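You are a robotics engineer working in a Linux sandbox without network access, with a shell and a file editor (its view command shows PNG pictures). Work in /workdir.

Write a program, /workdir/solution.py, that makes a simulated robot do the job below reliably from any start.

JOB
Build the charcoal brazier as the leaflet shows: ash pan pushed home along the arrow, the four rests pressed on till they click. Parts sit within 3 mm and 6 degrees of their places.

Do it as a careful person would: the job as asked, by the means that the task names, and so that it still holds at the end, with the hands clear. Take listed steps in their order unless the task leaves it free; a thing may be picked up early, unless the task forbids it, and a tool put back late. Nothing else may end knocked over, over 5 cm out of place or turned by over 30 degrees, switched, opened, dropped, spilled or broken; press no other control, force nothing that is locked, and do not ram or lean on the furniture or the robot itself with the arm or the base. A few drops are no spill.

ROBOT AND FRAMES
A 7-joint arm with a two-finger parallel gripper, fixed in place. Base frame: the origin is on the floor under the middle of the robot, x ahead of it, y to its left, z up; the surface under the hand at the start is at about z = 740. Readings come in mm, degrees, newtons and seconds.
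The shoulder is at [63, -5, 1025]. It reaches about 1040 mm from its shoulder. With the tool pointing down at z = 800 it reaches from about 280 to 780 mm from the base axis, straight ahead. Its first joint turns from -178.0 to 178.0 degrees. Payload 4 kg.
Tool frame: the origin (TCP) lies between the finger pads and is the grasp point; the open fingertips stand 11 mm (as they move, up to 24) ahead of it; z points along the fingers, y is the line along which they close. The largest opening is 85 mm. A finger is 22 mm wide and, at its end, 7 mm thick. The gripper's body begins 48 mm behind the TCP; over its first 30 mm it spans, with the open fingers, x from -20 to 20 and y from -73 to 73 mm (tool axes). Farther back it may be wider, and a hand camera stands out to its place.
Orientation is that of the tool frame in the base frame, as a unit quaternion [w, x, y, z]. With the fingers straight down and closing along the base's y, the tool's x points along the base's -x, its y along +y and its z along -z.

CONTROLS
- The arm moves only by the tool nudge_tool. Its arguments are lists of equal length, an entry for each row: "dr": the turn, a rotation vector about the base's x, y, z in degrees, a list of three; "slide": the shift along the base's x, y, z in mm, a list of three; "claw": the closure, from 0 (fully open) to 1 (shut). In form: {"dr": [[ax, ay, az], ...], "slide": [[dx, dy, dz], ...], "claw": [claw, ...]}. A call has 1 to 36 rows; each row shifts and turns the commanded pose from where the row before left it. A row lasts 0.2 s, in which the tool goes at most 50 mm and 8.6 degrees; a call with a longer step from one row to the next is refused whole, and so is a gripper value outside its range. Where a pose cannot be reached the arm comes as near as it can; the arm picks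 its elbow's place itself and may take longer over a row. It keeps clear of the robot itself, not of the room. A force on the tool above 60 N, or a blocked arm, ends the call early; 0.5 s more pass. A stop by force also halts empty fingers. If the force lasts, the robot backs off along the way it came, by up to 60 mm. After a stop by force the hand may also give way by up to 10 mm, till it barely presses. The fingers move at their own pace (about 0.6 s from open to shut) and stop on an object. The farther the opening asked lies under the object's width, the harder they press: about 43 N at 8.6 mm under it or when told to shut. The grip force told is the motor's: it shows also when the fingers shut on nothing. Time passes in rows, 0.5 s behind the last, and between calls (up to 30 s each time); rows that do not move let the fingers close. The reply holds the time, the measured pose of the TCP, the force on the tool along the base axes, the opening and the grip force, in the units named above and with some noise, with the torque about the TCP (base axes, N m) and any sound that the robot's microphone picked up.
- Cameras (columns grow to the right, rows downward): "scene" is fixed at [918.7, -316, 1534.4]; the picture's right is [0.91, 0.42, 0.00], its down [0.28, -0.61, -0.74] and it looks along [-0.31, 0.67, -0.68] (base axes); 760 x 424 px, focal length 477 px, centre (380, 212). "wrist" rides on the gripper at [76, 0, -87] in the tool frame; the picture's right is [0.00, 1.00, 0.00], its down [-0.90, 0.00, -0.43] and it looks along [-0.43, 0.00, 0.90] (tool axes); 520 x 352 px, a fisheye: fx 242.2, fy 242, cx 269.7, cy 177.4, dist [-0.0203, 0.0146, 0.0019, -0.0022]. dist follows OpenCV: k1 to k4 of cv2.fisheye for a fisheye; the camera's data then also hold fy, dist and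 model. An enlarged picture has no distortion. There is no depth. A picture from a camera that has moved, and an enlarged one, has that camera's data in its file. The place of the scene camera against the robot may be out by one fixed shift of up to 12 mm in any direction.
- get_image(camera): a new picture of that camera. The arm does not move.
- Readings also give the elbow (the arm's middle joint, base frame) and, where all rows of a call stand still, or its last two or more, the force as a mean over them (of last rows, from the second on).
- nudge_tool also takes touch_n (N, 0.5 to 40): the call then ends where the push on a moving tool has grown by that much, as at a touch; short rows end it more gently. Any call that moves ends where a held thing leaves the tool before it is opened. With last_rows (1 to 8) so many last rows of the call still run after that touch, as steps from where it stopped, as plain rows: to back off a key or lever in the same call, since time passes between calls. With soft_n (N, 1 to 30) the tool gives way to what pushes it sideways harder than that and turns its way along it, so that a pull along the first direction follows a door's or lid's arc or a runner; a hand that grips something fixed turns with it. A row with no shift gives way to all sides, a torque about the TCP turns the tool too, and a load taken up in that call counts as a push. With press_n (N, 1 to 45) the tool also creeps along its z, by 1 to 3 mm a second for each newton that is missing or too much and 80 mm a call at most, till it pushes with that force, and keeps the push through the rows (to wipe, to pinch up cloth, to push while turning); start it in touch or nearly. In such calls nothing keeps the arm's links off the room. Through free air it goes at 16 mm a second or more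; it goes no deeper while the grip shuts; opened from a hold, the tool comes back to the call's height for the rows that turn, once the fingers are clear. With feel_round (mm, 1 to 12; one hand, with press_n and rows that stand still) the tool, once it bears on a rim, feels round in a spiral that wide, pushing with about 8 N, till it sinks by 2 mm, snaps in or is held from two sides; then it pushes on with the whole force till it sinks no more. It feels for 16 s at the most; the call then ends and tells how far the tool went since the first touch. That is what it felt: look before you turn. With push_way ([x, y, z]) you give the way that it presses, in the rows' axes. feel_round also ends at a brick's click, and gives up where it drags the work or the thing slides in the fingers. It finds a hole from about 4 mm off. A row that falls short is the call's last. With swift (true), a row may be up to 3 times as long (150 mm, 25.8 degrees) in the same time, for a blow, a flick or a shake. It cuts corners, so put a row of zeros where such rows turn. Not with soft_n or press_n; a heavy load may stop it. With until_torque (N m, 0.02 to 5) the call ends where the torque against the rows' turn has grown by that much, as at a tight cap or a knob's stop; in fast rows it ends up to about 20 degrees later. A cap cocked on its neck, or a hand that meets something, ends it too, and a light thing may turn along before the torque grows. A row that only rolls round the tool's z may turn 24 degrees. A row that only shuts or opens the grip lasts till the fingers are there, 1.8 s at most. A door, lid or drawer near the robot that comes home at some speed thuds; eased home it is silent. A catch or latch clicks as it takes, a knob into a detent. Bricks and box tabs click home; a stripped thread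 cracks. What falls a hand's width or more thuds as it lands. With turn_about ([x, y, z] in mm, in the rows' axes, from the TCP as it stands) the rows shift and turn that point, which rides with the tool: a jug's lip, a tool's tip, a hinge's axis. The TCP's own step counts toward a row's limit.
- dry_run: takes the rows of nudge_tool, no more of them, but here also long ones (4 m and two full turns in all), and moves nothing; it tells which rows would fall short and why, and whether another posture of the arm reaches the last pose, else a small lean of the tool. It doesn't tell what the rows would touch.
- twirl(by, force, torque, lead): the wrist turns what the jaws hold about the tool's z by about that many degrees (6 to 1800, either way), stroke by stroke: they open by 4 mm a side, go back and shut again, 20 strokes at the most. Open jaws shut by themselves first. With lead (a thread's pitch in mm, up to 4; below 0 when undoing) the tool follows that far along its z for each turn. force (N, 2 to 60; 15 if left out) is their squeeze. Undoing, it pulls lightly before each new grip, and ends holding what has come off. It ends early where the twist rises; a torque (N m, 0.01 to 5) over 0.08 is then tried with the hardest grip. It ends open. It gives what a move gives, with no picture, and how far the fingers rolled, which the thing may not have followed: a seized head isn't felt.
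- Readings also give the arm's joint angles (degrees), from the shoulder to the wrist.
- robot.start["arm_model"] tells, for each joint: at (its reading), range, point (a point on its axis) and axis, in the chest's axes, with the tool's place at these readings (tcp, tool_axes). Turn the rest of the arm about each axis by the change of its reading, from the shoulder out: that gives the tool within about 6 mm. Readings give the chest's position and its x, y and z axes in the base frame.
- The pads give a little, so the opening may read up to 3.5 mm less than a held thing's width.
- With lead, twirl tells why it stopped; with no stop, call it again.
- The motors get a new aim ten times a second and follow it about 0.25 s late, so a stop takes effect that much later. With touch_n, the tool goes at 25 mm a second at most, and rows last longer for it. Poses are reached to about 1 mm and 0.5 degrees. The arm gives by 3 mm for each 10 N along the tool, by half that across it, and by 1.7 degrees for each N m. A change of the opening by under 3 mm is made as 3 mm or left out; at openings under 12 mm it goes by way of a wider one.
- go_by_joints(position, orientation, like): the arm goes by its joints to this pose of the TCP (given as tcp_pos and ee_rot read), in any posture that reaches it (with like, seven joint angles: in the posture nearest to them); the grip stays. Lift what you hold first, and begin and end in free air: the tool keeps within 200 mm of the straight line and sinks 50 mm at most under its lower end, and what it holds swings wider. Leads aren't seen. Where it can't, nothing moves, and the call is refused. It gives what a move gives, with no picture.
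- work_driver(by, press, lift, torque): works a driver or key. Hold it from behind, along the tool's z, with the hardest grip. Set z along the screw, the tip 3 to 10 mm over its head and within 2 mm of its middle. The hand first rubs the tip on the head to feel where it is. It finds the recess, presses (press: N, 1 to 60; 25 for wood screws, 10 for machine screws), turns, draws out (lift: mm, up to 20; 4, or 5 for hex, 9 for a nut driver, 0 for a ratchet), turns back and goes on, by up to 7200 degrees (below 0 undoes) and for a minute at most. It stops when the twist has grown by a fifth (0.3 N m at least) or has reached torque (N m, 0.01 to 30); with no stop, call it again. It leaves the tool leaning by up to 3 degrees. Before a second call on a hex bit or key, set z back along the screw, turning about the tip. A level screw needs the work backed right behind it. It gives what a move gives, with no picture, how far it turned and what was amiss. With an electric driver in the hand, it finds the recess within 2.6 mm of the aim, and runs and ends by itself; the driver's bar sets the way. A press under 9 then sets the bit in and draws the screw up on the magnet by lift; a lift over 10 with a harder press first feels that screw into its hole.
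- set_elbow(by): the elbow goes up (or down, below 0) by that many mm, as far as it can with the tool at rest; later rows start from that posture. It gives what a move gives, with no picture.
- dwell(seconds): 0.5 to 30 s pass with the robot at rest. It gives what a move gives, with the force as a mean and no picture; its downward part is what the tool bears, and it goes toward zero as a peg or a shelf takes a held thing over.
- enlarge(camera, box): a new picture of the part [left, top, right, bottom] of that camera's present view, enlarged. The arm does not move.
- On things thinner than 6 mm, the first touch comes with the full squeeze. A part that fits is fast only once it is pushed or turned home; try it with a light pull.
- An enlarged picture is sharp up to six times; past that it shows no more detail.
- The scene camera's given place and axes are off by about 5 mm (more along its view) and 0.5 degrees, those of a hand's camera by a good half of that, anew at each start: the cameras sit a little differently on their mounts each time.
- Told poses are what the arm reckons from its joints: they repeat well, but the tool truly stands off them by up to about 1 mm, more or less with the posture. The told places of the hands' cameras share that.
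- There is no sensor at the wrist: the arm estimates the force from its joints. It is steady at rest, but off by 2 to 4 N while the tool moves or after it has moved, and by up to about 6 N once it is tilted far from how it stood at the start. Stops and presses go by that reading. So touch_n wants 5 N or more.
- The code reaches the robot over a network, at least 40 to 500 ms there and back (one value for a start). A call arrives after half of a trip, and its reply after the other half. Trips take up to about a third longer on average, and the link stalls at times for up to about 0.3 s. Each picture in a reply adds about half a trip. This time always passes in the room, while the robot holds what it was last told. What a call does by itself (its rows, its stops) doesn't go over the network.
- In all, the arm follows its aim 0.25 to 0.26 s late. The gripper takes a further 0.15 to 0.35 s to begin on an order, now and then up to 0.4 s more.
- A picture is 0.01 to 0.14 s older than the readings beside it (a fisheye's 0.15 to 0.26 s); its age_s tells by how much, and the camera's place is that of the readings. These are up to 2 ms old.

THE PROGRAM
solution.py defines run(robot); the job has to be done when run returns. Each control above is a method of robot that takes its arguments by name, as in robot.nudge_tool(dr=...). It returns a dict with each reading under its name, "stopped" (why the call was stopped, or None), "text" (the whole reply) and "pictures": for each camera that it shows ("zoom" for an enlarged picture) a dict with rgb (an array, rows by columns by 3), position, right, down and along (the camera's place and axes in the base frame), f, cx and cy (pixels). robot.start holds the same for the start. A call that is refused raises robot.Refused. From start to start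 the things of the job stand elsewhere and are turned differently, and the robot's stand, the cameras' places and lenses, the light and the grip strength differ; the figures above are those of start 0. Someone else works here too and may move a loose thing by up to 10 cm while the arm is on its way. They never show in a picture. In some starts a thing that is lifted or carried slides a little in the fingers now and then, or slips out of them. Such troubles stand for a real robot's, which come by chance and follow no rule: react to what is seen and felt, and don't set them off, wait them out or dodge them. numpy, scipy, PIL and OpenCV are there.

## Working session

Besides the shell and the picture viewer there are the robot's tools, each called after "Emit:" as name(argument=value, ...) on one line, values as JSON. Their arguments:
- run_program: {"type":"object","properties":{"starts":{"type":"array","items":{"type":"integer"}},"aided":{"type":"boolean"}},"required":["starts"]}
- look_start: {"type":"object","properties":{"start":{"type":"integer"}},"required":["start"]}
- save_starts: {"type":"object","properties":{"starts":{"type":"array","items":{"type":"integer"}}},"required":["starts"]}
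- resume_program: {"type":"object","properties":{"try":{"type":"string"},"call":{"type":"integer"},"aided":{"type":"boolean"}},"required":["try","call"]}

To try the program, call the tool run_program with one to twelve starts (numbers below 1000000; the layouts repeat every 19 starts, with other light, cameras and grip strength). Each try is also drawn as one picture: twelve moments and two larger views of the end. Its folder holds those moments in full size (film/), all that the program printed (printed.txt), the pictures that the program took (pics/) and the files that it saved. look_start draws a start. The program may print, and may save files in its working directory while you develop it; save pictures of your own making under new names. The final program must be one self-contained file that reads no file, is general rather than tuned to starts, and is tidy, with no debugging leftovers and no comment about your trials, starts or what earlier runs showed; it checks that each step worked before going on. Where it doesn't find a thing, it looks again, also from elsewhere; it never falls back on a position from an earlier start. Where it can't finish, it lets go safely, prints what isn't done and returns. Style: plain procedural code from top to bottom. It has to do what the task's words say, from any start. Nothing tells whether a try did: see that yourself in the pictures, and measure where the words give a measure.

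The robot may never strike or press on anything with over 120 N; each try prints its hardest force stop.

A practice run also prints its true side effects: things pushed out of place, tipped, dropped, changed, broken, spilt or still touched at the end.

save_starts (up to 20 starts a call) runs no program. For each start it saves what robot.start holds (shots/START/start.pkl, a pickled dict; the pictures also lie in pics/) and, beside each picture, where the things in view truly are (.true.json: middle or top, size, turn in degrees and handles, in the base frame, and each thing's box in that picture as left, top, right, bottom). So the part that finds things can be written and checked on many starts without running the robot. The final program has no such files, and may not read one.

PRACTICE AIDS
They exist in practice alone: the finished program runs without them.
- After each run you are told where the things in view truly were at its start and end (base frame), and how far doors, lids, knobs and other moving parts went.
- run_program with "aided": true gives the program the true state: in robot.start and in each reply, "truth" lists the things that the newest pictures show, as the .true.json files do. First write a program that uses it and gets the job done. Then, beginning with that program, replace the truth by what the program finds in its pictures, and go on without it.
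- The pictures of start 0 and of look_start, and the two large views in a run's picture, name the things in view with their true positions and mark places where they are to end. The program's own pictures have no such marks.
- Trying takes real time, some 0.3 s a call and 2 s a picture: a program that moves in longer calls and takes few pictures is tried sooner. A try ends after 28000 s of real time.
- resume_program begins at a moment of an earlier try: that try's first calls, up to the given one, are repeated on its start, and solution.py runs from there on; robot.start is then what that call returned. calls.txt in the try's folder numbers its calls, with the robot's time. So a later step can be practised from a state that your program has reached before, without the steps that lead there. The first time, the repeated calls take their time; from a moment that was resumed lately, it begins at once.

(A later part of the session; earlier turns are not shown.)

View /tmp/m.png

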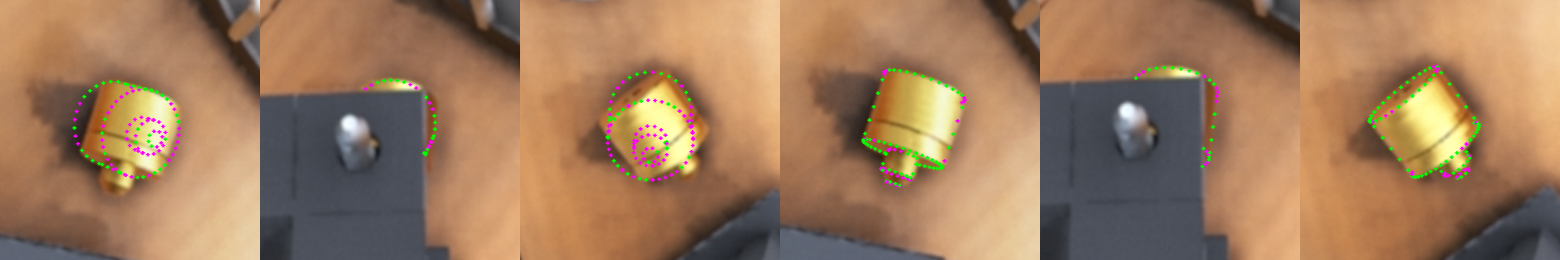

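```bash
cd /workdir && wc -l dev/p*.py && cat dev/p0_head.py dev/p1*.py dev/p2*.py
```

```text
   37 dev/p0_head.py
  210 dev/p1_geom.py
  272 dev/p2_parts.py
  313 dev/p3_vision.py
  201 dev/p4_motion.py
  270 dev/p5_look.py
  262 dev/p6_plan.py
  428 dev/p7_job.py
 1993 total
"""Builds the charcoal brazier in the order of its leaflet.

The hand camera finds the parts by their edges and colours. Each part is looked at before it is
gripped, measured again in the fingers, lowered into its place with a force guard, and checked there.
Lengths are in mm and angles in degrees. A part's origin lies under its middle; the frame's arrow
points along its +y.
"""
from functools import lru_cache
from itertools import product
from types import SimpleNamespace

import cv2
import numpy as np
from scipy.spatial import ConvexHull
from scipy.spatial.transform import Rotation

TABLE = 740.0
SHOULDER = np.array([60.0, 0.0, 1025.0])
WRIST = 309.5       # from the TCP back to the wrist joint
UPPER_ARM, FOREARM = 421.0, 314.0
REACH = 715.0       # from the shoulder to the wrist joint
ROW_TIME = 0.2
GRID = 3.0          # cell of the top views that are searched for parts
WHOLE_TABLE = (520, 170), (740, 980)    # middle and half size of the area that is searched

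S = SimpleNamespace()   # what is known about the robot and the things on the table


class Thing(SimpleNamespace):
    """A thing on the table. No two are the same, even if they look it."""
    __eq__, __ne__, __hash__ = object.__eq__, object.__ne__, object.__hash__


class Trouble(Exception):
    """A step has not gone as planned."""


# ---------------------------------------------------------------- poses (4 x 4 matrices, mm and degrees)

def unit(v):
    v = np.asarray(v, float)
    return v / (np.linalg.norm(v, axis=-1, keepdims=True) + 1e-12)


def pose(p=(0, 0, 0), turn=(0, 0, 0)):
    T = np.eye(4)
    T[:3, :3] = Rotation.from_rotvec(np.asarray(turn, float), degrees=True).as_matrix()
    T[:3, 3] = p
    return T


def flat(x, y, z, yaw=0.0):
    return pose((x, y, z), (0, 0, yaw))


def from_axes(p, x, y, z):
    T = np.eye(4)
    T[:3] = np.column_stack([x, y, z, p])
    return T


def inv(T):
    return np.linalg.inv(T)


def put(T, p):
    return np.asarray(p, float) @ T[:3, :3].T + T[:3, 3]


def shifted(T, d):
    T = T.copy()
    T[:3, 3] += d
    return T


def raised(T, height):
    return shifted(T, (0, 0, height))


def turn_of(T):
    return Rotation.from_matrix(T[:3, :3]).as_rotvec(degrees=True)


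def yaw_of(T):
    return np.degrees(np.arctan2(T[1, 0] - T[0, 1], T[0, 0] + T[1, 1]))


def tilt_of(T):
    return np.degrees(np.arccos(np.clip(T[2, 2], -1, 1)))


def apart(A, B):
    """Distance and angle between two poses."""
    D = inv(A) @ B
    return np.linalg.norm(D[:3, 3]), np.linalg.norm(turn_of(D))


def wrap(a, period=360.0):
    return (a + period / 2) % period - period / 2


def heading(a):
    return np.array([np.cos(np.radians(a)), np.sin(np.radians(a)), 0.0])


def bearing(v):
    return np.degrees(np.arctan2(v[..., 1], v[..., 0]))


def ramp(v, zero, one):
    return np.clip((v - zero) / (one - zero), 0, 1)


# ---------------------------------------------------------------- shapes: edges to match, colours, convex solids

def box(xs, ys, zs):
    return np.array([(x, y, z) for x in xs for y in ys for z in zs], float)


def rect(xs, ys, z):
    return np.array([(xs[0], ys[0], z), (xs[1], ys[0], z), (xs[1], ys[1], z), (xs[0], ys[1], z)], float)


def square(half, z):
    return rect((-half, half), (-half, half), z)


def circle(centre, r, axis=2, n=16):
    a = np.arange(n) * 2 * np.pi / n
    return np.asarray(centre, float) + r * np.roll(np.c_[np.cos(a), np.sin(a), 0 * a], axis + 1, 1)


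def along(a, b, step):
    """Points spread evenly between a and b."""
    a, b = np.asarray(a, float), np.asarray(b, float)
    n = max(1, int(np.linalg.norm(b - a) / step + 0.4))
    return a + (b - a) * (np.arange(n)[:, None] + 0.5) / n


def around(corners, step):
    return np.vstack([along(a, b, step) for a, b in zip(corners, np.roll(corners, -1, 0))])


def shape():
    none = np.zeros((0, 3))
    return SimpleNamespace(points=none, ways=none, radii=np.zeros(0), paints=[], solids=[], hulls=[], skin=none)


def add_edge(m, points, ways, radius=0.0):
    m.points = np.vstack([m.points, points])
    m.ways = np.vstack([m.ways, np.broadcast_to(unit(ways), points.shape)])
    m.radii = np.r_[m.radii, np.broadcast_to(radius, len(points))]


def add_line(m, corners, step=4.0):
    for a, b in zip(corners, corners[1:]):
        add_edge(m, along(a, b, step), np.subtract(b, a))


def add_loop(m, corners, step=4.0):
    add_line(m, [*corners, corners[0]], step)


def add_ring(m, centre, r, axis=2, n=16):
    points = circle(centre, r, axis, n)
    add_edge(m, points, np.cross(np.eye(3)[axis], points - centre))


def add_skin(m, points):
    m.skin = np.vstack([m.skin, points])
    m.low, m.high = m.skin.min(0), m.skin.max(0)
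    m.bounds, m.middle = box(*zip(m.low, m.high)), (m.low + m.high) / 2


def add_solid(m, *corners):
    """Adds the corners' hull as planes, and points along its edges as the shape's skin."""
    corners = np.vstack(corners).astype(float)
    hull = ConvexHull(corners)
    m.solids.append(np.unique(hull.equations.round(4), axis=0))
    m.hulls.append(corners)
    skin = [corners]
    for face, (ends, others) in enumerate(zip(hull.simplices, hull.neighbors)):
        for k, other in enumerate(others):
            a, b = corners[np.delete(ends, k)]
            if other > face and np.linalg.norm(a - b) > 12 and hull.equations[face, :3] @ hull.equations[other, :3] < 0.99:
                skin.append(along(a, b, 10))
    add_skin(m, np.vstack(skin))


def add_rod(m, a, b, r, step=2.0):
    for side in (-r, r):
        add_edge(m, along(a, b, step), np.subtract(b, a), side)
    axis = int(np.argmax(abs(np.subtract(b, a))))
    add_solid(m, circle(a, r, axis, 8), circle(b, r, axis, 8))


def add_slab(m, xs, ys, zs, step=4.0):
    for z in zs:
        add_loop(m, rect(xs, ys, z), step)
    add_solid(m, box(xs, ys, zs))


def add_paint(m, what, weight, points):
    """Marks points that show a colour (or, for a number, an edge at that angle); a weight below 0 means they don't."""
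    m.paints.append((what, weight, np.asarray(points, float)))


def add_shape(m, part, T):
    add_edge(m, put(T, part.points), part.ways @ T[:3, :3].T, part.radii)
    m.solids += [planes @ inv(T) for planes in part.solids]
    m.hulls += [put(T, corners) for corners in part.hulls]
    add_skin(m, put(T, part.skin))


def cover(points, eye, solids):
    """How far along its way to the eye each point last comes out of a solid, from 0 (it meets none) to 1."""
    last = np.zeros(len(points))
    for planes in solids:
        a = points @ planes[:, :3].T + planes[:, 3] + 0.25
        b = planes[:, :3] @ eye + planes[:, 3] + 0.25
        t = a / np.where(abs(a - b) < 1e-9, 1e-9, a - b)
        enter = np.where(a > 0, t, 0).max(1)
        leave = np.where(b > 0, t, 1).min(1)
        last = np.maximum(last, leave * ((enter < leave) & ~((a > 0) & (b > 0)).any(1)))
    return last


def hidden(points, eye, m, T):
    """Which points have a shape at a pose between them and the eye."""
    return cover(put(inv(T), points), put(inv(T), eye), m.solids) > 0


def touching(a, A, b, B, margin):
    """Whether shape a at pose A and shape b at pose B come within about margin of each other."""
    pairs = (a, b, inv(B) @ A), (b, a, inv(A) @ B)
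    for m, other, D in pairs:
        bounds = put(D, m.bounds)
        if (bounds.min(0) > other.high + margin).any() or (bounds.max(0) < other.low - margin).any():
            return False
    for m, other, D in pairs:
        points = put(D, m.skin)
        points = points[((points > other.low - margin) & (points < other.high + margin)).all(1)]
        if len(points) and any(((points @ planes[:, :3].T + planes[:, 3]).max(1) < margin).any() for planes in other.solids):
            return True
    return False


# ---------------------------------------------------------------- the things of the job

QUARTERS = [flat(0, 0, 0, a) for a in (0, 90, 180, 270)]
LEANS = (0, 12, -12, 24, -24, 36, -36)
SLOTS = [flat(0, y, 8) for y in (-60, -20, 20, 60)]
ON_ITS_SIDE = pose((-11, 0, 13), (0, 90, 0))    # the pose of a rest in the axes of a toppled one
ON_ITS_FACE = pose((0, 45, 1), (90, 0, 0))      # the pose of a panel that lies flat, with its middle at the origin
UPSIDE_DOWN = pose((0, 0, 90), (0, 180, 0))     # a wall looks the same like this


def pin_shape():
    m = shape()
    add_rod(m, (0, 0, 110), (0, 0, 122), 3, 1.5)
    add_ring(m, (0, 0, 122.5), 3, 2, 12)
    add_ring(m, (0, 0, 126), 1.4, 2, 10)
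    return m


def frame_shape():
    m = shape()
    add_slab(m, (-90, 90), (-90, 90), (12, 18), 5)
    add_loop(m, [(0, -23, 18), (21, -57, 18), (0, -46, 18), (-21, -57, 18)], 2.5)
    add_loop(m, rect((-51, 51), (50, 54), 30))
    for x in (-51.3, -45.3, 45.3, 51.3):
        add_line(m, [(x, -45, 24), (x, 48, 24)])
    for R in QUARTERS:
        add_shape(m, pin_shape(), R @ flat(75, 75, 0))
        add_solid(m, put(R, box((69, 81), (69, 81), (0, 102))), put(R, box((72, 78), (72, 78), (108,))))
        add_solid(m, put(R, box((61, 69), (71, 79), (18, 108))))
        add_solid(m, put(R, box((71, 79), (61, 69), (18, 108))))
        for x, y in ((81, 69), (81, 81), (69, 81)):
            add_line(m, put(R, [(x, y, 25), (x, y, 100)]), 7)
    add_paint(m, "yellow", 0.5, [(0, -34, 18), (0, -40, 18), (-7, -43, 18), (7, -43, 18)])
    add_paint(m, "dark", 0.3, np.vstack([box((-28, 0, 28), (-10, 10, 30), (18,)), around(square(78, 18), 32)]))
    return m


def panel_shape(front=False):
    """A panel as it shows from above."""
    m, faces = shape(), (-0.9, 0.9)
    for y in faces:
        add_line(m, [(-68, y, 4), (-68, y, 86), (-64, y, 90), (64, y, 90), (68, y, 86), (68, y, 4)], 3)
    for x, z in ((-68, 86), (-64, 90), (64, 90), (68, 86), (-68, 4), (68, 4)):
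        add_line(m, [(x, -0.6, z), (x, 0.6, z)], 0.3)
    add_solid(m, box((-68, 68), faces, (31 if front else 4, 86)), box((-64, 64), faces, (31 if front else 0, 90)))
    for x in (-1, 1) if front else ():
        add_solid(m, box((47 * x, 68 * x), faces, (4, 31)), box((47 * x, 64 * x), faces, (0,)))
    return m


def face_shape(front):
    """A panel as it shows from the side."""
    m = shape()
    half = [(64, 0, 90), (68, 0, 86), (68, 0, 4), (64, 0, 0)] + [(47, 0, 0), (47, 0, 31)] * front
    add_loop(m, half + [(-x, y, z) for x, y, z in half[::-1]], 3)
    for x in range(-48, 49, 16) if front else (0,):
        add_ring(m, *(((x, 0, 62.5), 3.7, 1, 8) if front else ((x, 0, 45), 7, 1, 16)))
    add_paint(m, *(("red", 0.3) if front else ("pale", 0.1)), box((-56, -38, 38, 56), (0,), (42, 78)))
    add_skin(m, m.points)
    return m


def rack_shape(full):
    m = shape()
    add_slab(m, (-78, 78), (-74.3, 74.3), (0, 28))
    for slot in SLOTS:
        for x, y, z in box((-74, 74), (-1.85, 1.85), (20,)):
            add_line(m, put(slot, [(x - 4, y, z), (x + 4, y, z)]), 2)
        if full:
            add_shape(m, panel_shape(), slot @ pose(turn=(-1.3 * np.sign(slot[1, 3]), 0, 0)))
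    add_paint(m, "wood", -0.3, box((-72, -40, 0, 40, 72), (-68, -40, 0, 40, 68), (28,)))
    add_paint(m, "dark", -0.3, box((-72, 72), (-68, -40, 0, 40, 68), (28,)))
    add_paint(m, "wood", 0.3, around(square(100, 0), 40))
    add_paint(m, "red", 0.4, box((-50, -20, 20, 50), (-62, 62), (78,)))
    return m


def pan_shape():
    m = shape()
    for z in (0, 24):
        add_line(m, [(-44, -48, z), (-44, 76.5, z), (44, 76.5, z), (44, -48, z)])
    add_solid(m, box((-44, 44), (-48, 76.5), (0, 24)))
    add_slab(m, (-53, 53), (-51.7, -49), (0, 35))
    for x in (-53, 53):
        add_line(m, [(x, -51.7, 0), (x, -51.7, 35)])
    add_rod(m, (0, -62, 19), (0, -74, 19), 12)
    add_ring(m, (0, -76.5, 19), 11, 1)
    add_paint(m, "pale", 0.4, box((-25, 0, 25), (-28, 0, 28, 56), (12,)))
    add_paint(m, "wood", -0.15, box((-5, 5), (-63, -70), (27,)))
    add_paint(m, "pale", -0.3, around(rect((-62, 62), (-64, 94), 12), 40))
    add_paint(m, 90, 0.2, box((-12, 12), (-62, -67, -72), (19,)))
    return m


def bowl_shape():
    m = shape()
    for half, z in ((88, 52), (88, 49), (62, 52), (31, 3)):
        add_loop(m, square(half, z))
    for R in QUARTERS:
        add_ring(m, put(R, (75, 75, 52)), 4.3, 2, 12)
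        add_solid(m, put(R, box((62, 88), (-88, 88), (49, 52))))
        add_solid(m, put(R, box((62, 65), (-62, 62), (49,))), put(R, box((39, 42), (-39, 39), (0,))))
    for R in QUARTERS[::2]:
        add_loop(m, put(R, rect((84, 88), (-22, 22), 70)), 2)
        add_solid(m, put(R, box((84, 88), (-22, 22), (52, 70))))
        for x, y, z in put(R, rect((84, 88), (-22, 22), 52)):
            add_line(m, [(x, y, z), (x, y, 70)], 3)
    add_paint(m, "dark", 0.4, np.vstack([around(square(76, 52), 30), around(square(50, 28), 33)]))
    add_paint(m, "dark", -0.3, around(square(108, 52), 36))
    return m


def grate_shape():
    m = shape()
    add_slab(m, (-37.8, 37.8), (-37.8, 37.8), (0, 6), 2.5)
    for k in range(-3, 3):
        add_loop(m, rect((11.65 * k + 2.95, 11.65 * k + 8.7), (-32, 32), 6), 7)
    add_rod(m, (0, 0, 8), (0, 0, 32), 8, 3)
    add_ring(m, (0, 0, 32.5), 7.9, 2, 40)
    add_paint(m, "wood", -0.3, box((-30, -10, 10, 30), (-30, -10, 10, 30), (6,)))
    add_paint(m, "wood", 0.3, around(square(52, 0), 26))
    return m


def rest_shape():
    m = shape()
    for r, z, n in ((13, 0, 32), (12.9, 21.3, 40), (4.9, 21.3, 14), (5, 27.6, 16), (2.3, 30.7, 8)):
        add_ring(m, (0, 0, z), r, 2, n)
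    add_rod(m, (0, 0, 0), (0, 0, 21.2), 12.9, 4)
    add_rod(m, (0, 0, 21.3), (0, 0, 27.5), 4.9, 3)
    add_paint(m, "yellow", 1.5, circle((0, 0, 22), 7, 2, 12))
    add_paint(m, "yellow", -1.5, circle((0, 0, 22), 18, 2, 16))
    add_paint(m, "wood", 0.3, circle((0, 0, 0), 32, 2, 16))
    return m


def toppled_rest_shape():
    m = shape()
    add_shape(m, rest_shape(), ON_ITS_SIDE)
    add_ring(m, (4.6, 0, 13), 13, 0, 40)
    add_paint(m, "yellow", 1.5, circle((0, 0, 24), 7, 2, 12))
    add_paint(m, "yellow", -1.5, circle((0, 0, 18), 20, 2, 16))
    add_paint(m, "wood", 0.3, circle((0, 0, 0), 36, 2, 16))
    return m


def griddle_shape():
    m = shape()
    for r, z in ((99, 0), (99, 12), (97, 12)):
        add_ring(m, (0, 0, z), r, 2, 80)
    add_solid(m, circle((0, 0, 0), 99, 2, 32), circle((0, 0, 12), 99, 2, 32))
    for x in (-1, 1):
        add_rod(m, (97.3 * x, -17, 36.3), (97.3 * x, 17, 36.3), 3, 1.5)
        for y in (-22, 22):
            add_rod(m, (94.3 * x, y, 14), (96.7 * x, y, 31), 3)
    add_paint(m, "dark", 0.4, np.vstack([circle((0, 0, 6), r, 2, 12) for r in (20, 55, 85)]))
    add_paint(m, "dark", -0.3, circle((0, 0, 6), 116, 2, 20))
    add_paint(m, "pale", 0.2, box((-97.3, 97.3), (-15, -5, 5, 15), (36,)))
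    return m


def leaflet_shape():
    m = shape()
    add_loop(m, [(-210, -96, 2), (210, -96, 2), (210, 38, 265), (-210, 38, 265)], 8)
    add_solid(m, box((-210, 210), (-96, 96), (0,)), box((-210, 210), (38,), (265,)))
    slope = [(0, -96 + 0.506 * z, z) for z in (12, 48, 96, 144)]
    add_paint(m, "pale", 0.5, [np.add(p, (x, 0, 0)) for p in slope for x in (-202, -120, -40, 40, 120, 202)])
    add_paint(m, "pale", -0.3, [np.add(p, (x, 0, 0)) for p in slope[:3] for x in (-220, 220)])
    add_paint(m, "wood", 0.3, along((-210, -108, 0), (210, -108, 0), 40))
    return m


@lru_cache(None)
def finger_shape(gap):
    """The fingers and their links in the tool's axes, for an opening in whole mm."""
    m = shape()
    g, tip = gap / 2, fingertip(gap)
    for s in (-1, 1):
        add_solid(m, box((-11, 11), (s * g, s * (g + 7)), (tip - 38, tip)))
        add_solid(m, box((-8, 8), (s * (g + 7), s * (g + 12)), (tip - 6,)),
                  box((-13.5, 13.5), (s * (g + 1), s * (g + 24)), (tip - 38, tip - 54)))
        add_solid(m, box((-19.5, 19.5), (s * g, s * (g + 18)), (tip - 46,)), box((-19.5, 19.5), (s * 6, s * 22), (-85,)))
        add_solid(m, box((-13.5, 13.5), (s * (g + 12), s * (g + 30)), (tip - 40, tip - 54)),
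                  box((-13.5, 13.5), (s * 52, s * (68 + gap / 12)), (-62, -85)))
    add_solid(m, box((-20, 20), (-30, 30), (-55, -80)))
    return m


@lru_cache(None)
def hand_shape(gap):
    """The fingers with the gripper's body, the camera and the wrist."""
    m = shape()
    add_shape(m, finger_shape(gap), np.eye(4))
    add_solid(m, box((-38, 38), (-42, 42), (-78, -150)))
    add_solid(m, box((64, 96), (-14, 14), (-80, -115)))
    add_solid(m, box((30, 75), (-48, 48), (-140, -180)))
    add_solid(m, circle((0, 0, -150), 48, 2, 8), circle((0, 0, -WRIST - 50), 48, 2, 8))
    return m


def fingertip(gap):
    """How far the fingertips stand ahead of the TCP."""
    return 24 - 13 * (min(gap, 85) / 85) ** 2.2


PIN = pin_shape()
SHAPES = {"frame": frame_shape(), "rack": rack_shape(False), "wall": panel_shape(), "front": panel_shape(True),
          "pan": pan_shape(), "bowl": bowl_shape(), "grate": grate_shape(), "rest": rest_shape(),
          "toppled rest": toppled_rest_shape(), "griddle": griddle_shape(), "leaflet": leaflet_shape()}
FACES = {"wall": face_shape(False), "front": face_shape(True)}
RESTS = ("rest", "toppled rest")
# The least turn after which a thing looks the same (0: any turn).
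PERIOD = {"frame": 360, "rack": 180, "wall": 180, "front": 180, "pan": 360, "bowl": 180, "grate": 180,
          "rest": 0, "toppled rest": 360, "griddle": 180, "leaflet": 360}
# What it takes to believe in a thing: the score of its search, and the share of its edges that show.
LEAST_SCORE = {"frame": 0.2, "rack": 0.4, "pan": 0.7, "bowl": 0.6, "grate": 0.7, "rest": 0.8, "toppled rest": 0.8,
               "griddle": 0.7, "leaflet": 0.7}
LEAST_SHARE = {"frame": 0.35, "rack": 0.25, "wall": 0.25, "front": 0.25, "pan": 0.35, "bowl": 0.35, "grate": 0.35,
               "rest": 0.45, "toppled rest": 0.45, "griddle": 0.35, "leaflet": 0.1}
# Poses that the search can't tell from the right one.
MIX_UPS = {"grate": [flat(x, 0, 0) for x in range(-12, 13, 4)],
           "toppled rest": [flat(0, 0, 0, a) for a in range(0, 360, 20)]}

# The leaflet's steps: each part with its place on the frame.
STEPS = [("wall", flat(0, 75, 18)), ("wall", flat(-75, 0, 18, 90)), ("wall", flat(75, 0, 18, 90)),
         ("front", flat(0, -75, 18)), ("pan", flat(0, -27, 18)), ("bowl", flat(0, 0, 60)), ("grate", flat(0, 0, 64)),
         *[("rest", R @ flat(75, 75, 112)) for R in QUARTERS], ("griddle", flat(0, 0, 134))]
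# The pan is carried from the first of these places to the last, and pushed from there by its knob.
PAN_WAY = [flat(0, y, 21) for y in (-162, -120, -79)]


def tool_at(p, yaw, lean=0.0):
    """Tool pose with the camera's side towards yaw and the fingers down, leaning towards that side."""
    return flat(*p, yaw) @ pose(turn=(0, -lean, 0)) @ np.diag([1.0, -1.0, -1.0, 1.0])


def pinches(p, floor, yaws, width, opening, copies=QUARTERS[:1], leans=LEANS, lifts=True, roll=0.0, cost=0.0):
    """Grips round the point p of a part, with the fingertips no lower than floor."""
    grips = []
    for R, yaw, lean in product(copies, yaws, leans):
        cos, sin, _ = heading(abs(lean))
        depth = (p[2] - floor - 11 * sin) / cos - fingertip(width)
        T = R @ pose(p, (0, roll, 0)) @ tool_at((0, 0, 0), yaw, lean) @ pose((0, 0, depth))
        grips.append(SimpleNamespace(pose=T, width=width, opening=opening, lean=abs(lean), lifts=lifts,
                                     cost=cost + (lean / 16) ** 2 + 0.4 * (lean < 0)))
    return grips


ANY_WAY = range(0, 360, 30)
# A panel is taken by the middle of its top edge; further along it, or less deeply, only where it has to be.
PANEL_GRIPS = pinches((0, 0, 75), 60, (0, 180), 2, 22) + [
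    grip for x, floor, cost in ((0, 64, 4), (25, 64, 4), (-25, 64, 4), (0, 80, 8), (40, 78, 9), (-40, 78, 9))
    for grip in pinches((x, 0, 78), floor, (0, 180), 2, 20, leans=(0, 24, -24, 45, -45) if floor < 70 else (0,), cost=cost)]
GRIPS = {"frame": pinches((75, 71, 97), 85, (0, 180), 20, 44, QUARTERS, lifts=False)
                  + pinches((71, 75, 97), 85, (90, 270), 20, 44, QUARTERS, lifts=False),
         "wall": PANEL_GRIPS,
         "front": PANEL_GRIPS,
         "pan": [grip for x in (42.7, -42.7)
                 for grip in pinches((x, -22, 16), 6.5, (90, 270), 3, 22, leans=(0, 8, -8, 16, -16, 26, -26))],
         "bowl": pinches((86, 0, 62), 54, (90, 270), 4, 24, QUARTERS[::2])
                 + pinches((86, 0, 62), 54, (0, 180), 44, 62, QUARTERS[::2], (*LEANS, 46, -46), False),
         "grate": pinches((0, 0, 20), 9, ANY_WAY, 16, 38),
         "rest": pinches((0, 0, 13), 3.5, ANY_WAY, 26, 44) + pinches((0, 0, 15), 8, range(5, 360, 10), 26, 36, cost=2),
         "toppled rest": pinches((0, 0, 13), 3, (0, 180), 26, 44) + pinches((3, 0, 13), 3, (180,), 26, 44, leans=(50,))
                         + pinches((0, 0, 0), -4, (0, 180), 26, 38, [pose((0, 0, 13), (a, 0, 0)) for a in (-12, 12)], cost=2),
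         "griddle": pinches((96.7, 0, 20), 5.5, (90, 270), 6, 24, QUARTERS[::2], roll=2)
                    + pinches((95.4, 0, 27), 15, (0, 180), 50, 68, QUARTERS[::2], (*LEANS, 46, -46), False)}
# Poses of the shut fingers against the pan's knob.
PUSHES = [tool_at((0, -76.5, 17), 90 * side, lean * side) @ pose((-11 * side, 0, -24))
          for lean in (12, 24, 3) for side in (1, -1)]
```

```bash
cd /workdir && cat dev/p3*.py
```

```text
# ---------------------------------------------------------------- pictures

def mount_of(shot, tool):
    """The camera's pose in the tool's axes, as it is told."""
    u, _, v = np.linalg.svd(np.column_stack([shot["right"], shot["down"], shot["along"]]))
    return inv(tool) @ from_axes(shot["position"], *(u @ v).T)


def fisheye(points, tool):
    """Where points lie in the hand camera's own picture."""
    q = put(inv(tool @ S.mount), points)
    r = np.hypot(q[:, 0], q[:, 1]) + 1e-9
    a = np.minimum(np.arctan2(r, q[:, 2]), 1.5)
    a = a * np.polyval([*S.lens["dist"][::-1], 1], a * a)
    return q[:, :2] * (a / r)[:, None] * (S.lens["f"], S.lens["fy"]) + (S.lens["cx"], S.lens["cy"])


def picture(points):
    """An enlarged picture of the hand camera that takes in the points as far as it can."""
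    note(S.robot.dwell(seconds=0.5))
    uv = fisheye(points, S.tool)
    first = np.array([60, 0])
    last = np.array(S.lens["rgb"].shape[1::-1]) - first
    low = np.clip(np.minimum(uv.min(0) - 8, uv.mean(0) - 100), first, last - 200)
    high = np.clip(uv.max(0) + 8, low + 200, last)
    return view_of(S.robot.enlarge(camera="wrist", box=[int(v) for v in (*low, *high)])["pictures"]["zoom"])


def view_of(shot):
    rgb = shot["rgb"].astype(np.float32)
    view = SimpleNamespace(tool=S.tool, f=shot["f"], centre=np.array([shot["cx"], shot["cy"]]),
                           size=np.array(rgb.shape[1::-1]), hand=finger_shape(round(S.gap)),
                           tone=cv2.GaussianBlur(16 * np.sqrt(rgb + 4), (0, 0), 0.6), colours=colours(rgb))
    covered = np.zeros(rgb.shape[:2], np.uint8)
    for corners in view.hand.hulls:
        uv, depth = project(view, put(S.tool, corners))
        cv2.fillConvexPoly(covered, cv2.convexHull(uv[depth > 1].astype(np.int32)), 1)
    view.free = 1 - cv2.dilate(covered, np.ones((9, 9))).astype(np.float32)
    return view


def colours(rgb):
    """How well each pixel fits each colour, from -1 to 1. Brightness is judged against the table's wood."""
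    r, g, b = np.moveaxis(cv2.GaussianBlur(rgb, (0, 0), 0.7), 2, 0)
    warmth, hue = (r - b) / (r + 20), (g - b) / np.maximum(r - b, 10)
    wooden = ramp(warmth, 0.28, 0.4) * ramp(hue, 0.15, 0.3)
    table = wooden > 0.9
    light = (r + g) / (np.median((r + g)[table]) if table.sum() > 2000 else 380)
    fits = {"wood": wooden * ramp(light, 0.5, 0.75), "dark": ramp(light, 0.7, 0.5),
            "pale": ramp(warmth, 0.25, 0.12) * ramp(light, 0.55, 0.75),
            "red": ramp(warmth, 0.3, 0.42) * ramp(hue, 0.36, 0.22),
            "yellow": 0.5 + ramp(warmth, 0.15, 0.35) * (ramp(hue, 0.25, 0.85) - 0.5)}
    return {name: (2 * share - 1).astype(np.float32) for name, share in fits.items()}


def camera(view):
    return view.tool @ S.mount


def project(view, points):
    q = put(inv(camera(view)), points)
    return q[..., :2] / np.maximum(q[..., 2:], 1) * view.f + view.centre, q[..., 2]


def sample(image, uv):
    uv = uv.astype(np.float32)
    return cv2.remap(image, uv[..., 0], uv[..., 1], cv2.INTER_LINEAR)


# ---------------------------------------------------------------- finding a thing on the table

def top_view(views, centre, half):
    """A part of the table as seen from straight above.

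    Its layer(z, what) maps, at the height z, a colour or the strength of edges that run at some angle.
    """
    low, high = np.subtract(centre, half), np.add(centre, half)
    x, y = np.meshgrid(np.arange(low[0], high[0], GRID), np.arange(low[1], high[1], GRID))

    @lru_cache(12)
    def level(z):
        points = np.dstack([x, y, 0 * x + TABLE + z])
        sums, total = 0, 1e-6
        for view in views:
            uv, depth = project(view, points)
            eye = camera(view)[:3, 3]
            seen = cv2.erode(sample(view.free, uv) * (depth > 1), np.ones((3, 3))) > 0.99
            weight = (seen * ((eye[2] - TABLE) ** 2 / ((points - eye) ** 2).sum(2)) ** 3).astype(np.float32)
            tone = sample(cv2.GaussianBlur(view.tone, (0, 0), 0.3 * GRID * view.f / (eye[2] - TABLE)), uv)
            gx, gy = cv2.Sobel(tone, -1, 1, 0, ksize=1), cv2.Sobel(tone, -1, 0, 1, ksize=1)
            xx, yy, xy = (cv2.GaussianBlur((a * b).sum(2), (0, 0), 0.6) for a, b in ((gx, gx), (gy, gy), (gx, gy)))
            layers = [(yy - xx) / (xx + yy + 900), -2 * xy / (xx + yy + 900)]
            sums = sums + weight * np.array(layers + [sample(image, uv) for image in view.colours.values()])
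            total = total + weight
        return dict(zip(["cos", "sin", *views[0].colours], sums / (total + 0.003)))

    @lru_cache(48)
    def layer(z, what):
        if isinstance(what, str):
            return level(z)[what]
        cos, sin = heading(2 * what)[:2].astype(np.float32)
        return level(z)["cos"] * cos + level(z)["sin"] * sin

    return SimpleNamespace(layer=layer, low=low, size=x.shape)


def search(kind, m, top):
    """The poses on the table at which a shape matches a top view, the best first, each with its score."""
    level = (abs(m.ways[:, 2]) < 0.1) & (m.radii == 0) & ~hidden(m.points, (0, 0, 500), m, np.eye(4))
    keep = np.flatnonzero(level)[::max(1, level.sum() // 110)]
    marks = [(p, bearing(way), 1 / len(keep)) for p, way in zip(m.points[keep], m.ways[keep])]
    marks += [(p, colour, weight / len(points)) for colour, weight, points in m.paints for p in points]
    radius = max(np.hypot(*p[:2]) for p, _, _ in marks)
    pad = int(radius / GRID) + 2
    rows, columns = top.size
    best = np.full((rows - 2 * pad, columns - 2 * pad), -9, np.float32)
    yaws = np.zeros_like(best)
    for yaw in np.linspace(0, PERIOD[kind], int(np.radians(PERIOD[kind]) * radius / 9) + 1, endpoint=False):
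        score = np.zeros_like(best)
        cells = pad + np.rint(put(flat(0, 0, 0, yaw), [p for p, _, _ in marks]) / GRID).astype(int)
        for (p, what, weight), (u, v, _) in zip(marks, cells):
            image = top.layer(6 * round(p[2] / 6), what if isinstance(what, str) else 15 * round((what + yaw) / 15) % 180)
            cv2.scaleAdd(image[v:v + len(best), u:u + best.shape[1]], weight, score, score)
        yaws[score > best] = yaw
        best = np.maximum(best, score)
    peaks = np.argwhere(best == cv2.dilate(best, np.ones((9, 9))))
    peaks = sorted(peaks, key=lambda cell: -best[tuple(cell)])[:30]
    return [(float(best[v, u]), flat(*(top.low + GRID * (pad + np.array([u, v]))), TABLE, yaws[v, u])) for v, u in peaks]


# ---------------------------------------------------------------- fitting a shape's edges to pictures

def edge_profiles(m, T, view, blinds, width):
    """For each visible edge point: its place, how its picture shifts as it moves, and the edges across it."""
    eye = camera(view)[:3, 3]
    ways = m.ways @ T[:3, :3].T
    points = put(T, m.points)
    points += m.radii[:, None] * unit(np.cross(ways, points - eye))
    uv, depth = project(view, points)
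    keep = (depth > 15) & (uv > 4).all(1) & (uv < view.size - 5).all(1)
    keep &= np.linalg.norm(np.cross(ways, unit(points - eye)), axis=1) > 0.15
    for other, B in [(m, T), (view.hand, view.tool), *blinds]:
        keep[keep] = ~hidden(points[keep], eye, other, B)
    points, ways, uv = points[keep], ways[keep], uv[keep]
    offsets = np.arange(-width - 1, width + 1.1, 0.5)
    if not keep.any():
        return points, points, np.zeros((0, len(offsets) - 4))
    tangent = unit(project(view, points + 0.1 * ways)[0] - uv)
    normal = tangent[:, ::-1] * (-1, 1)
    pull = np.column_stack([((project(view, points + 0.1 * d)[0] - uv) * normal).sum(1) * 10 for d in np.eye(3)])
    across = uv[:, None] + offsets[:, None] * normal[:, None]
    tone = sum(cv2.remap(view.tone, *np.moveaxis(across + k * tangent[:, None], 2, 0).astype(np.float32),
                         cv2.INTER_LINEAR, borderMode=cv2.BORDER_REPLICATE) for k in (-1.5, 0, 1.5)) / 3
    return points, pull, np.linalg.norm(tone[:, 3:-1] - tone[:, 1:-3], axis=2)


def levers(points, pull, A):
    """How far edge points shift in their picture for shifts along, and turns about, the axes of A."""
    return np.hstack([pull @ A[:3, :3], np.radians(np.cross(points - A[:3, 3], pull) @ A[:3, :3])])


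def best_overlay(J, profiles, spread):
    """The change of pose that lays most edge points on edges, by a narrowing random search."""
    random = np.random.default_rng(0)
    strength = (profiles / (profiles + 15)).astype(np.float32)
    strength -= cv2.blur(strength, (15, 1))
    count, middle = len(J), (profiles.shape[1] - 1) / 2
    mean, cover = np.zeros(len(spread)), np.diag(spread ** 2)
    for blur in (3, 2.5, 2, 1.5, 1, 1, 0.7):
        tries = random.multivariate_normal(mean, cover, 1200)
        cells = np.clip(np.rint(2 * tries @ J.T + middle), 0, 2 * middle).astype(int)
        score = cv2.GaussianBlur(strength, (13, 1), blur)[np.arange(count), cells].mean(1)
        elite = tries[np.argsort(-score + 0.002 * ((tries / spread) ** 2).sum(1))[:30]]
        mean, cover = elite[:8].mean(0), 1.5 * np.cov(elite.T) + np.diag((0.01 * spread) ** 2)
    return mean


def nearest_edges(profiles):
    """Offset of the sharpest edge near the middle of each profile, and how much it counts."""
    offsets = (np.arange(profiles.shape[1]) - (profiles.shape[1] - 1) / 2) / 2
    a, b, c = profiles[:, :-2], profiles[:, 1:-1], profiles[:, 2:]
    peak = (b > a) & (b >= c) & (b > 3.5)
    k = np.argmax(peak * np.minimum(b, 30) * np.exp(-0.25 * offsets[1:-1] ** 2), axis=1)
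    a, b, c, peak = (v[np.arange(len(k)), k] for v in (a, b, c, peak))
    return offsets[k + 1] + peak * 0.25 * (a - c) / np.minimum(a - 2 * b + c, -1e-6), peak * np.minimum(b / 15, 1)


def fit(m, T, views, spread, axes=None, blinds=(), trim=None):
    """The pose near T at which a shape's edges lie on those of the pictures, and the share of them that do.

    spread tells how far the pose may be off along and about the axes of a pose (its own, if none is given).
    With a spread for trim, the camera's place on the hand is corrected too.
    """
    axes = T if axes is None else axes
    spread = np.maximum(np.r_[spread, np.zeros(6) if trim is None else trim], 1e-3)
    total = np.zeros(12)
    scale = max(view.f / np.linalg.norm(camera(view)[:3, 3] - put(T, m.points.mean(0))) for view in views)
    for width in (int(np.clip(2.5 * scale * spread[:3].max(), 20, 60)), 3, 3, 3):
        seen = [edge_profiles(m, T, view, blinds, width) for view in views]
        J = np.vstack([np.hstack([levers(points, pull, axes), -levers(points, pull, camera(view))])
                       for view, (points, pull, _) in zip(views, seen)])
        profiles = np.vstack([profile for _, _, profile in seen])
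        if len(J) < 8:
            return T, 0.0
        if width > 3:
            step = best_overlay(J[::1 + len(J) // 500], profiles[::1 + len(J) // 500], spread)
        else:
            offsets, weights = nearest_edges(profiles)
            step = np.zeros(12)
            for _ in range(5):
                trust = weights / (1 + (offsets - J @ step) ** 2 / 1.5) ** 2 * min(1, 150 / len(J))
                step = np.linalg.solve(J.T @ (J * trust[:, None]) + np.diag(spread ** -2),
                                       J.T @ (trust * offsets) - total / spread ** 2)
        total += step
        T = axes @ pose(step[:3], step[3:6]) @ inv(axes) @ T
        if trim is not None:
            S.mount = S.mount @ pose(step[6:9], step[9:])
    return T, float(np.mean(weights * (abs(offsets - J @ step) < 1.0)))


# ---------------------------------------------------------------- finding a thing that may lie anyhow

def strange_edges(view, known):
    """Maps of a view: the distance to the nearest edge of each direction that no known thing explains,
    and the height below which the known things hide what there is."""
    eye = camera(view)[:3, 3]
    slopes = np.array([cv2.Sobel(view.tone, -1, *order) for order in ((1, 0), (0, 1))])
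    gx, gy = np.take_along_axis(slopes, (slopes ** 2).sum(0).argmax(2)[None, ..., None], 3)[..., 0]
    edges = (cv2.Canny(gx.astype(np.int16), gy.astype(np.int16), 25, 55, L2gradient=True) > 0) & (view.free > 0)
    pixels = box(*(np.arange(0, n, 3) for n in view.size[::-1]), (0,))[:, 1::-1]
    rays = np.c_[(pixels - view.centre) / view.f, np.ones(len(pixels))] @ camera(view)[:3, :3].T
    ground = eye + rays * (TABLE - eye[2]) / np.minimum(rays[:, 2:], -0.1)
    covers = [cover(put(inv(B), ground), put(inv(B), eye), m.solids) for m, B in known]
    covered = np.max([np.sign(c) if m is SHAPES["leaflet"] else c for c, (m, _) in zip(covers, known)], 0)
    floor = (TABLE + covered * (eye[2] - TABLE)).reshape(len(np.unique(pixels[:, 1])), -1)
    floor = cv2.resize(cv2.erode(floor, np.ones((2, 2))), None, fx=3, fy=3)[:view.size[1], :view.size[0]]
    floor[view.free == 0] = floor[[0, -1]] = floor[:, [0, -1]] = np.inf
    explained = np.zeros((8, *edges.shape), np.uint8)
    for m, B in known:
        u, v, slant, length, z = outline(view, m.points, m.ways, m.radii, B[None])
        for k in np.flatnonzero(z[0] > floor[v[0], u[0]] - 6):
            cv2.circle(explained[slant[0, k]], (u[0, k], v[0, k]), 3, 1, -1)
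    slant = np.degrees(np.arctan2(gx, -gy))
    lines = [edges & (abs(wrap(slant - 22.5 * k, 180)) < 20) & ~explained[[k - 1, k, k - 7]].any(0) for k in range(8)]
    return np.array([cv2.distanceTransform(1 - line.astype(np.uint8), cv2.DIST_L2, 3) for line in lines]), floor


def outline(view, points, ways, radii, poses):
    """For edge points at many poses: their pixel, direction (one of eight), foreshortening and height."""
    local = (inv(camera(view)) @ poses).astype(np.float32)
    q = local[:, :3, :3] @ points.T.astype(np.float32) + local[:, :3, 3:]
    w = local[:, :3, :3] @ ways.T.astype(np.float32)
    depth = np.maximum(q[:, 2], 20)
    x, y = q[:, 0] / depth, q[:, 1] / depth
    dx, dy = w[:, 0] - x * w[:, 2], w[:, 1] - y * w[:, 2]
    length = np.hypot(dx, dy) + 1e-6
    aside = radii.astype(np.float32) / depth / length
    u, v = (np.clip(c * view.f + middle + 0.5, 0, size - 1).astype(int)
            for c, middle, size in zip((x - dy * aside, y + dx * aside), view.centre, view.size))
    slant = np.rint(np.arctan2(dy, dx) * (8 / np.pi)).astype(int) % 8
    return u, v, slant, length, poses[:, 2, :3] @ points.T + poses[:, 2, 3:]


def likeness(m, poses, views, maps, blur, count):
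    """How well a shape fits the strange edges and the colours of some views, at each of many poses."""
    keep = np.flatnonzero(~hidden(m.points, (0, 0, 500), m, np.eye(4)))
    keep = keep[::max(1, len(keep) // count)]
    score = np.zeros(len(poses))
    for view, (distance, floor) in zip(views, maps):
        u, v, slant, length, z = outline(view, m.points[keep], m.ways[keep], m.radii[keep], poses)
        near = np.maximum(0, 1 - distance[slant, v, u] / blur)
        score += ((near - 0.25) * np.minimum(length, 1) * (z > floor[v, u] - 6)).mean(1)
        for colour, weight, points in m.paints:
            if isinstance(colour, str) and weight > 0:
                u, v, _, _, z = outline(view, points, points, np.zeros(len(points)), poses)
                score += min(weight, 0.4) / 2 * (view.colours[colour][v, u] * (z > floor[v, u] - 6)).mean(1)
    return score / len(views)


def locate(m, attitudes, p, radius, views, known, guesses):
    """The pose that best fits a shape which has fallen near p, in about one of the attitudes or at a guess.

    Many random poses are tried, and the best of them are varied in ever smaller steps.
    """
    random = np.random.default_rng(0)
    maps = [strange_edges(view, known) for view in views]
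    middle, size = m.middle, np.linalg.norm(m.high - m.low)

    def scattered(poses, shift, turn):
        new, centres = poses.copy(), poses[:, :3, :3] @ middle + poses[:, :3, 3]
        turns = Rotation.from_rotvec(random.normal(size=(len(poses), 3)) * turn, degrees=True).as_matrix()
        new[:, :3, :3] = turns @ poses[:, :3, :3]
        new[:, :3, 3] = centres + random.normal(size=(len(poses), 3)) * shift - new[:, :3, :3] @ middle
        new[:, 2, 3] += np.maximum(0, TABLE - 1 - (new[:, 2, :3] @ m.bounds.T).min(1) - new[:, 2, 3] - size / 20)
        return new

    def scores(poses, blur, count):
        return np.concatenate([likeness(m, poses[k:k + 4000], views, maps, blur, count) for k in range(0, len(poses), 4000)])

    count = int(60000 + 3000 * radius)
    poses = np.array([shifted(flat(0, 0, 0, yaw) @ A @ pose(-middle), (*p[:2], 0)) for A in attitudes for yaw in range(0, 360, 4)])
    poses = scattered(poses[random.integers(len(poses), size=count)], (radius, radius, 0), random.uniform(0, 35, (count, 1)))
    poses[:, 2, 3] = TABLE - (poses[:, 2, :3] @ m.skin[::len(m.skin) // 30 + 1].T).min(1) + 125 * random.random(count) ** 2.5
    poses = np.array([*guesses, *poses[np.argsort(-scores(poses, 5 + size / 14, 40))[:500]]])
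    for step, blur, keep in zip(np.geomspace(9, 0.8, 12), np.geomspace(5 + size / 14, 2.5, 12), np.geomspace(400, 12, 12)):
        brood = scattered(np.repeat(poses, 40, 0), step * np.array([0.7, 0.7, 1.2]), step * 150 / size)
        brood[::40] = poses
        score = scores(brood, blur, 70).reshape(-1, 40)
        poses = brood[40 * np.arange(len(poses)) + score.argmax(1)][np.argsort(-score.max(1))[:int(keep)]]
    poses = np.array([fit(m, T, views, (2, 2, 2, *[250 / size] * 3), blinds=known)[0] for T in [*poses, *guesses]])
    return poses[scores(poses, 2.5, 400).argmax()]
```

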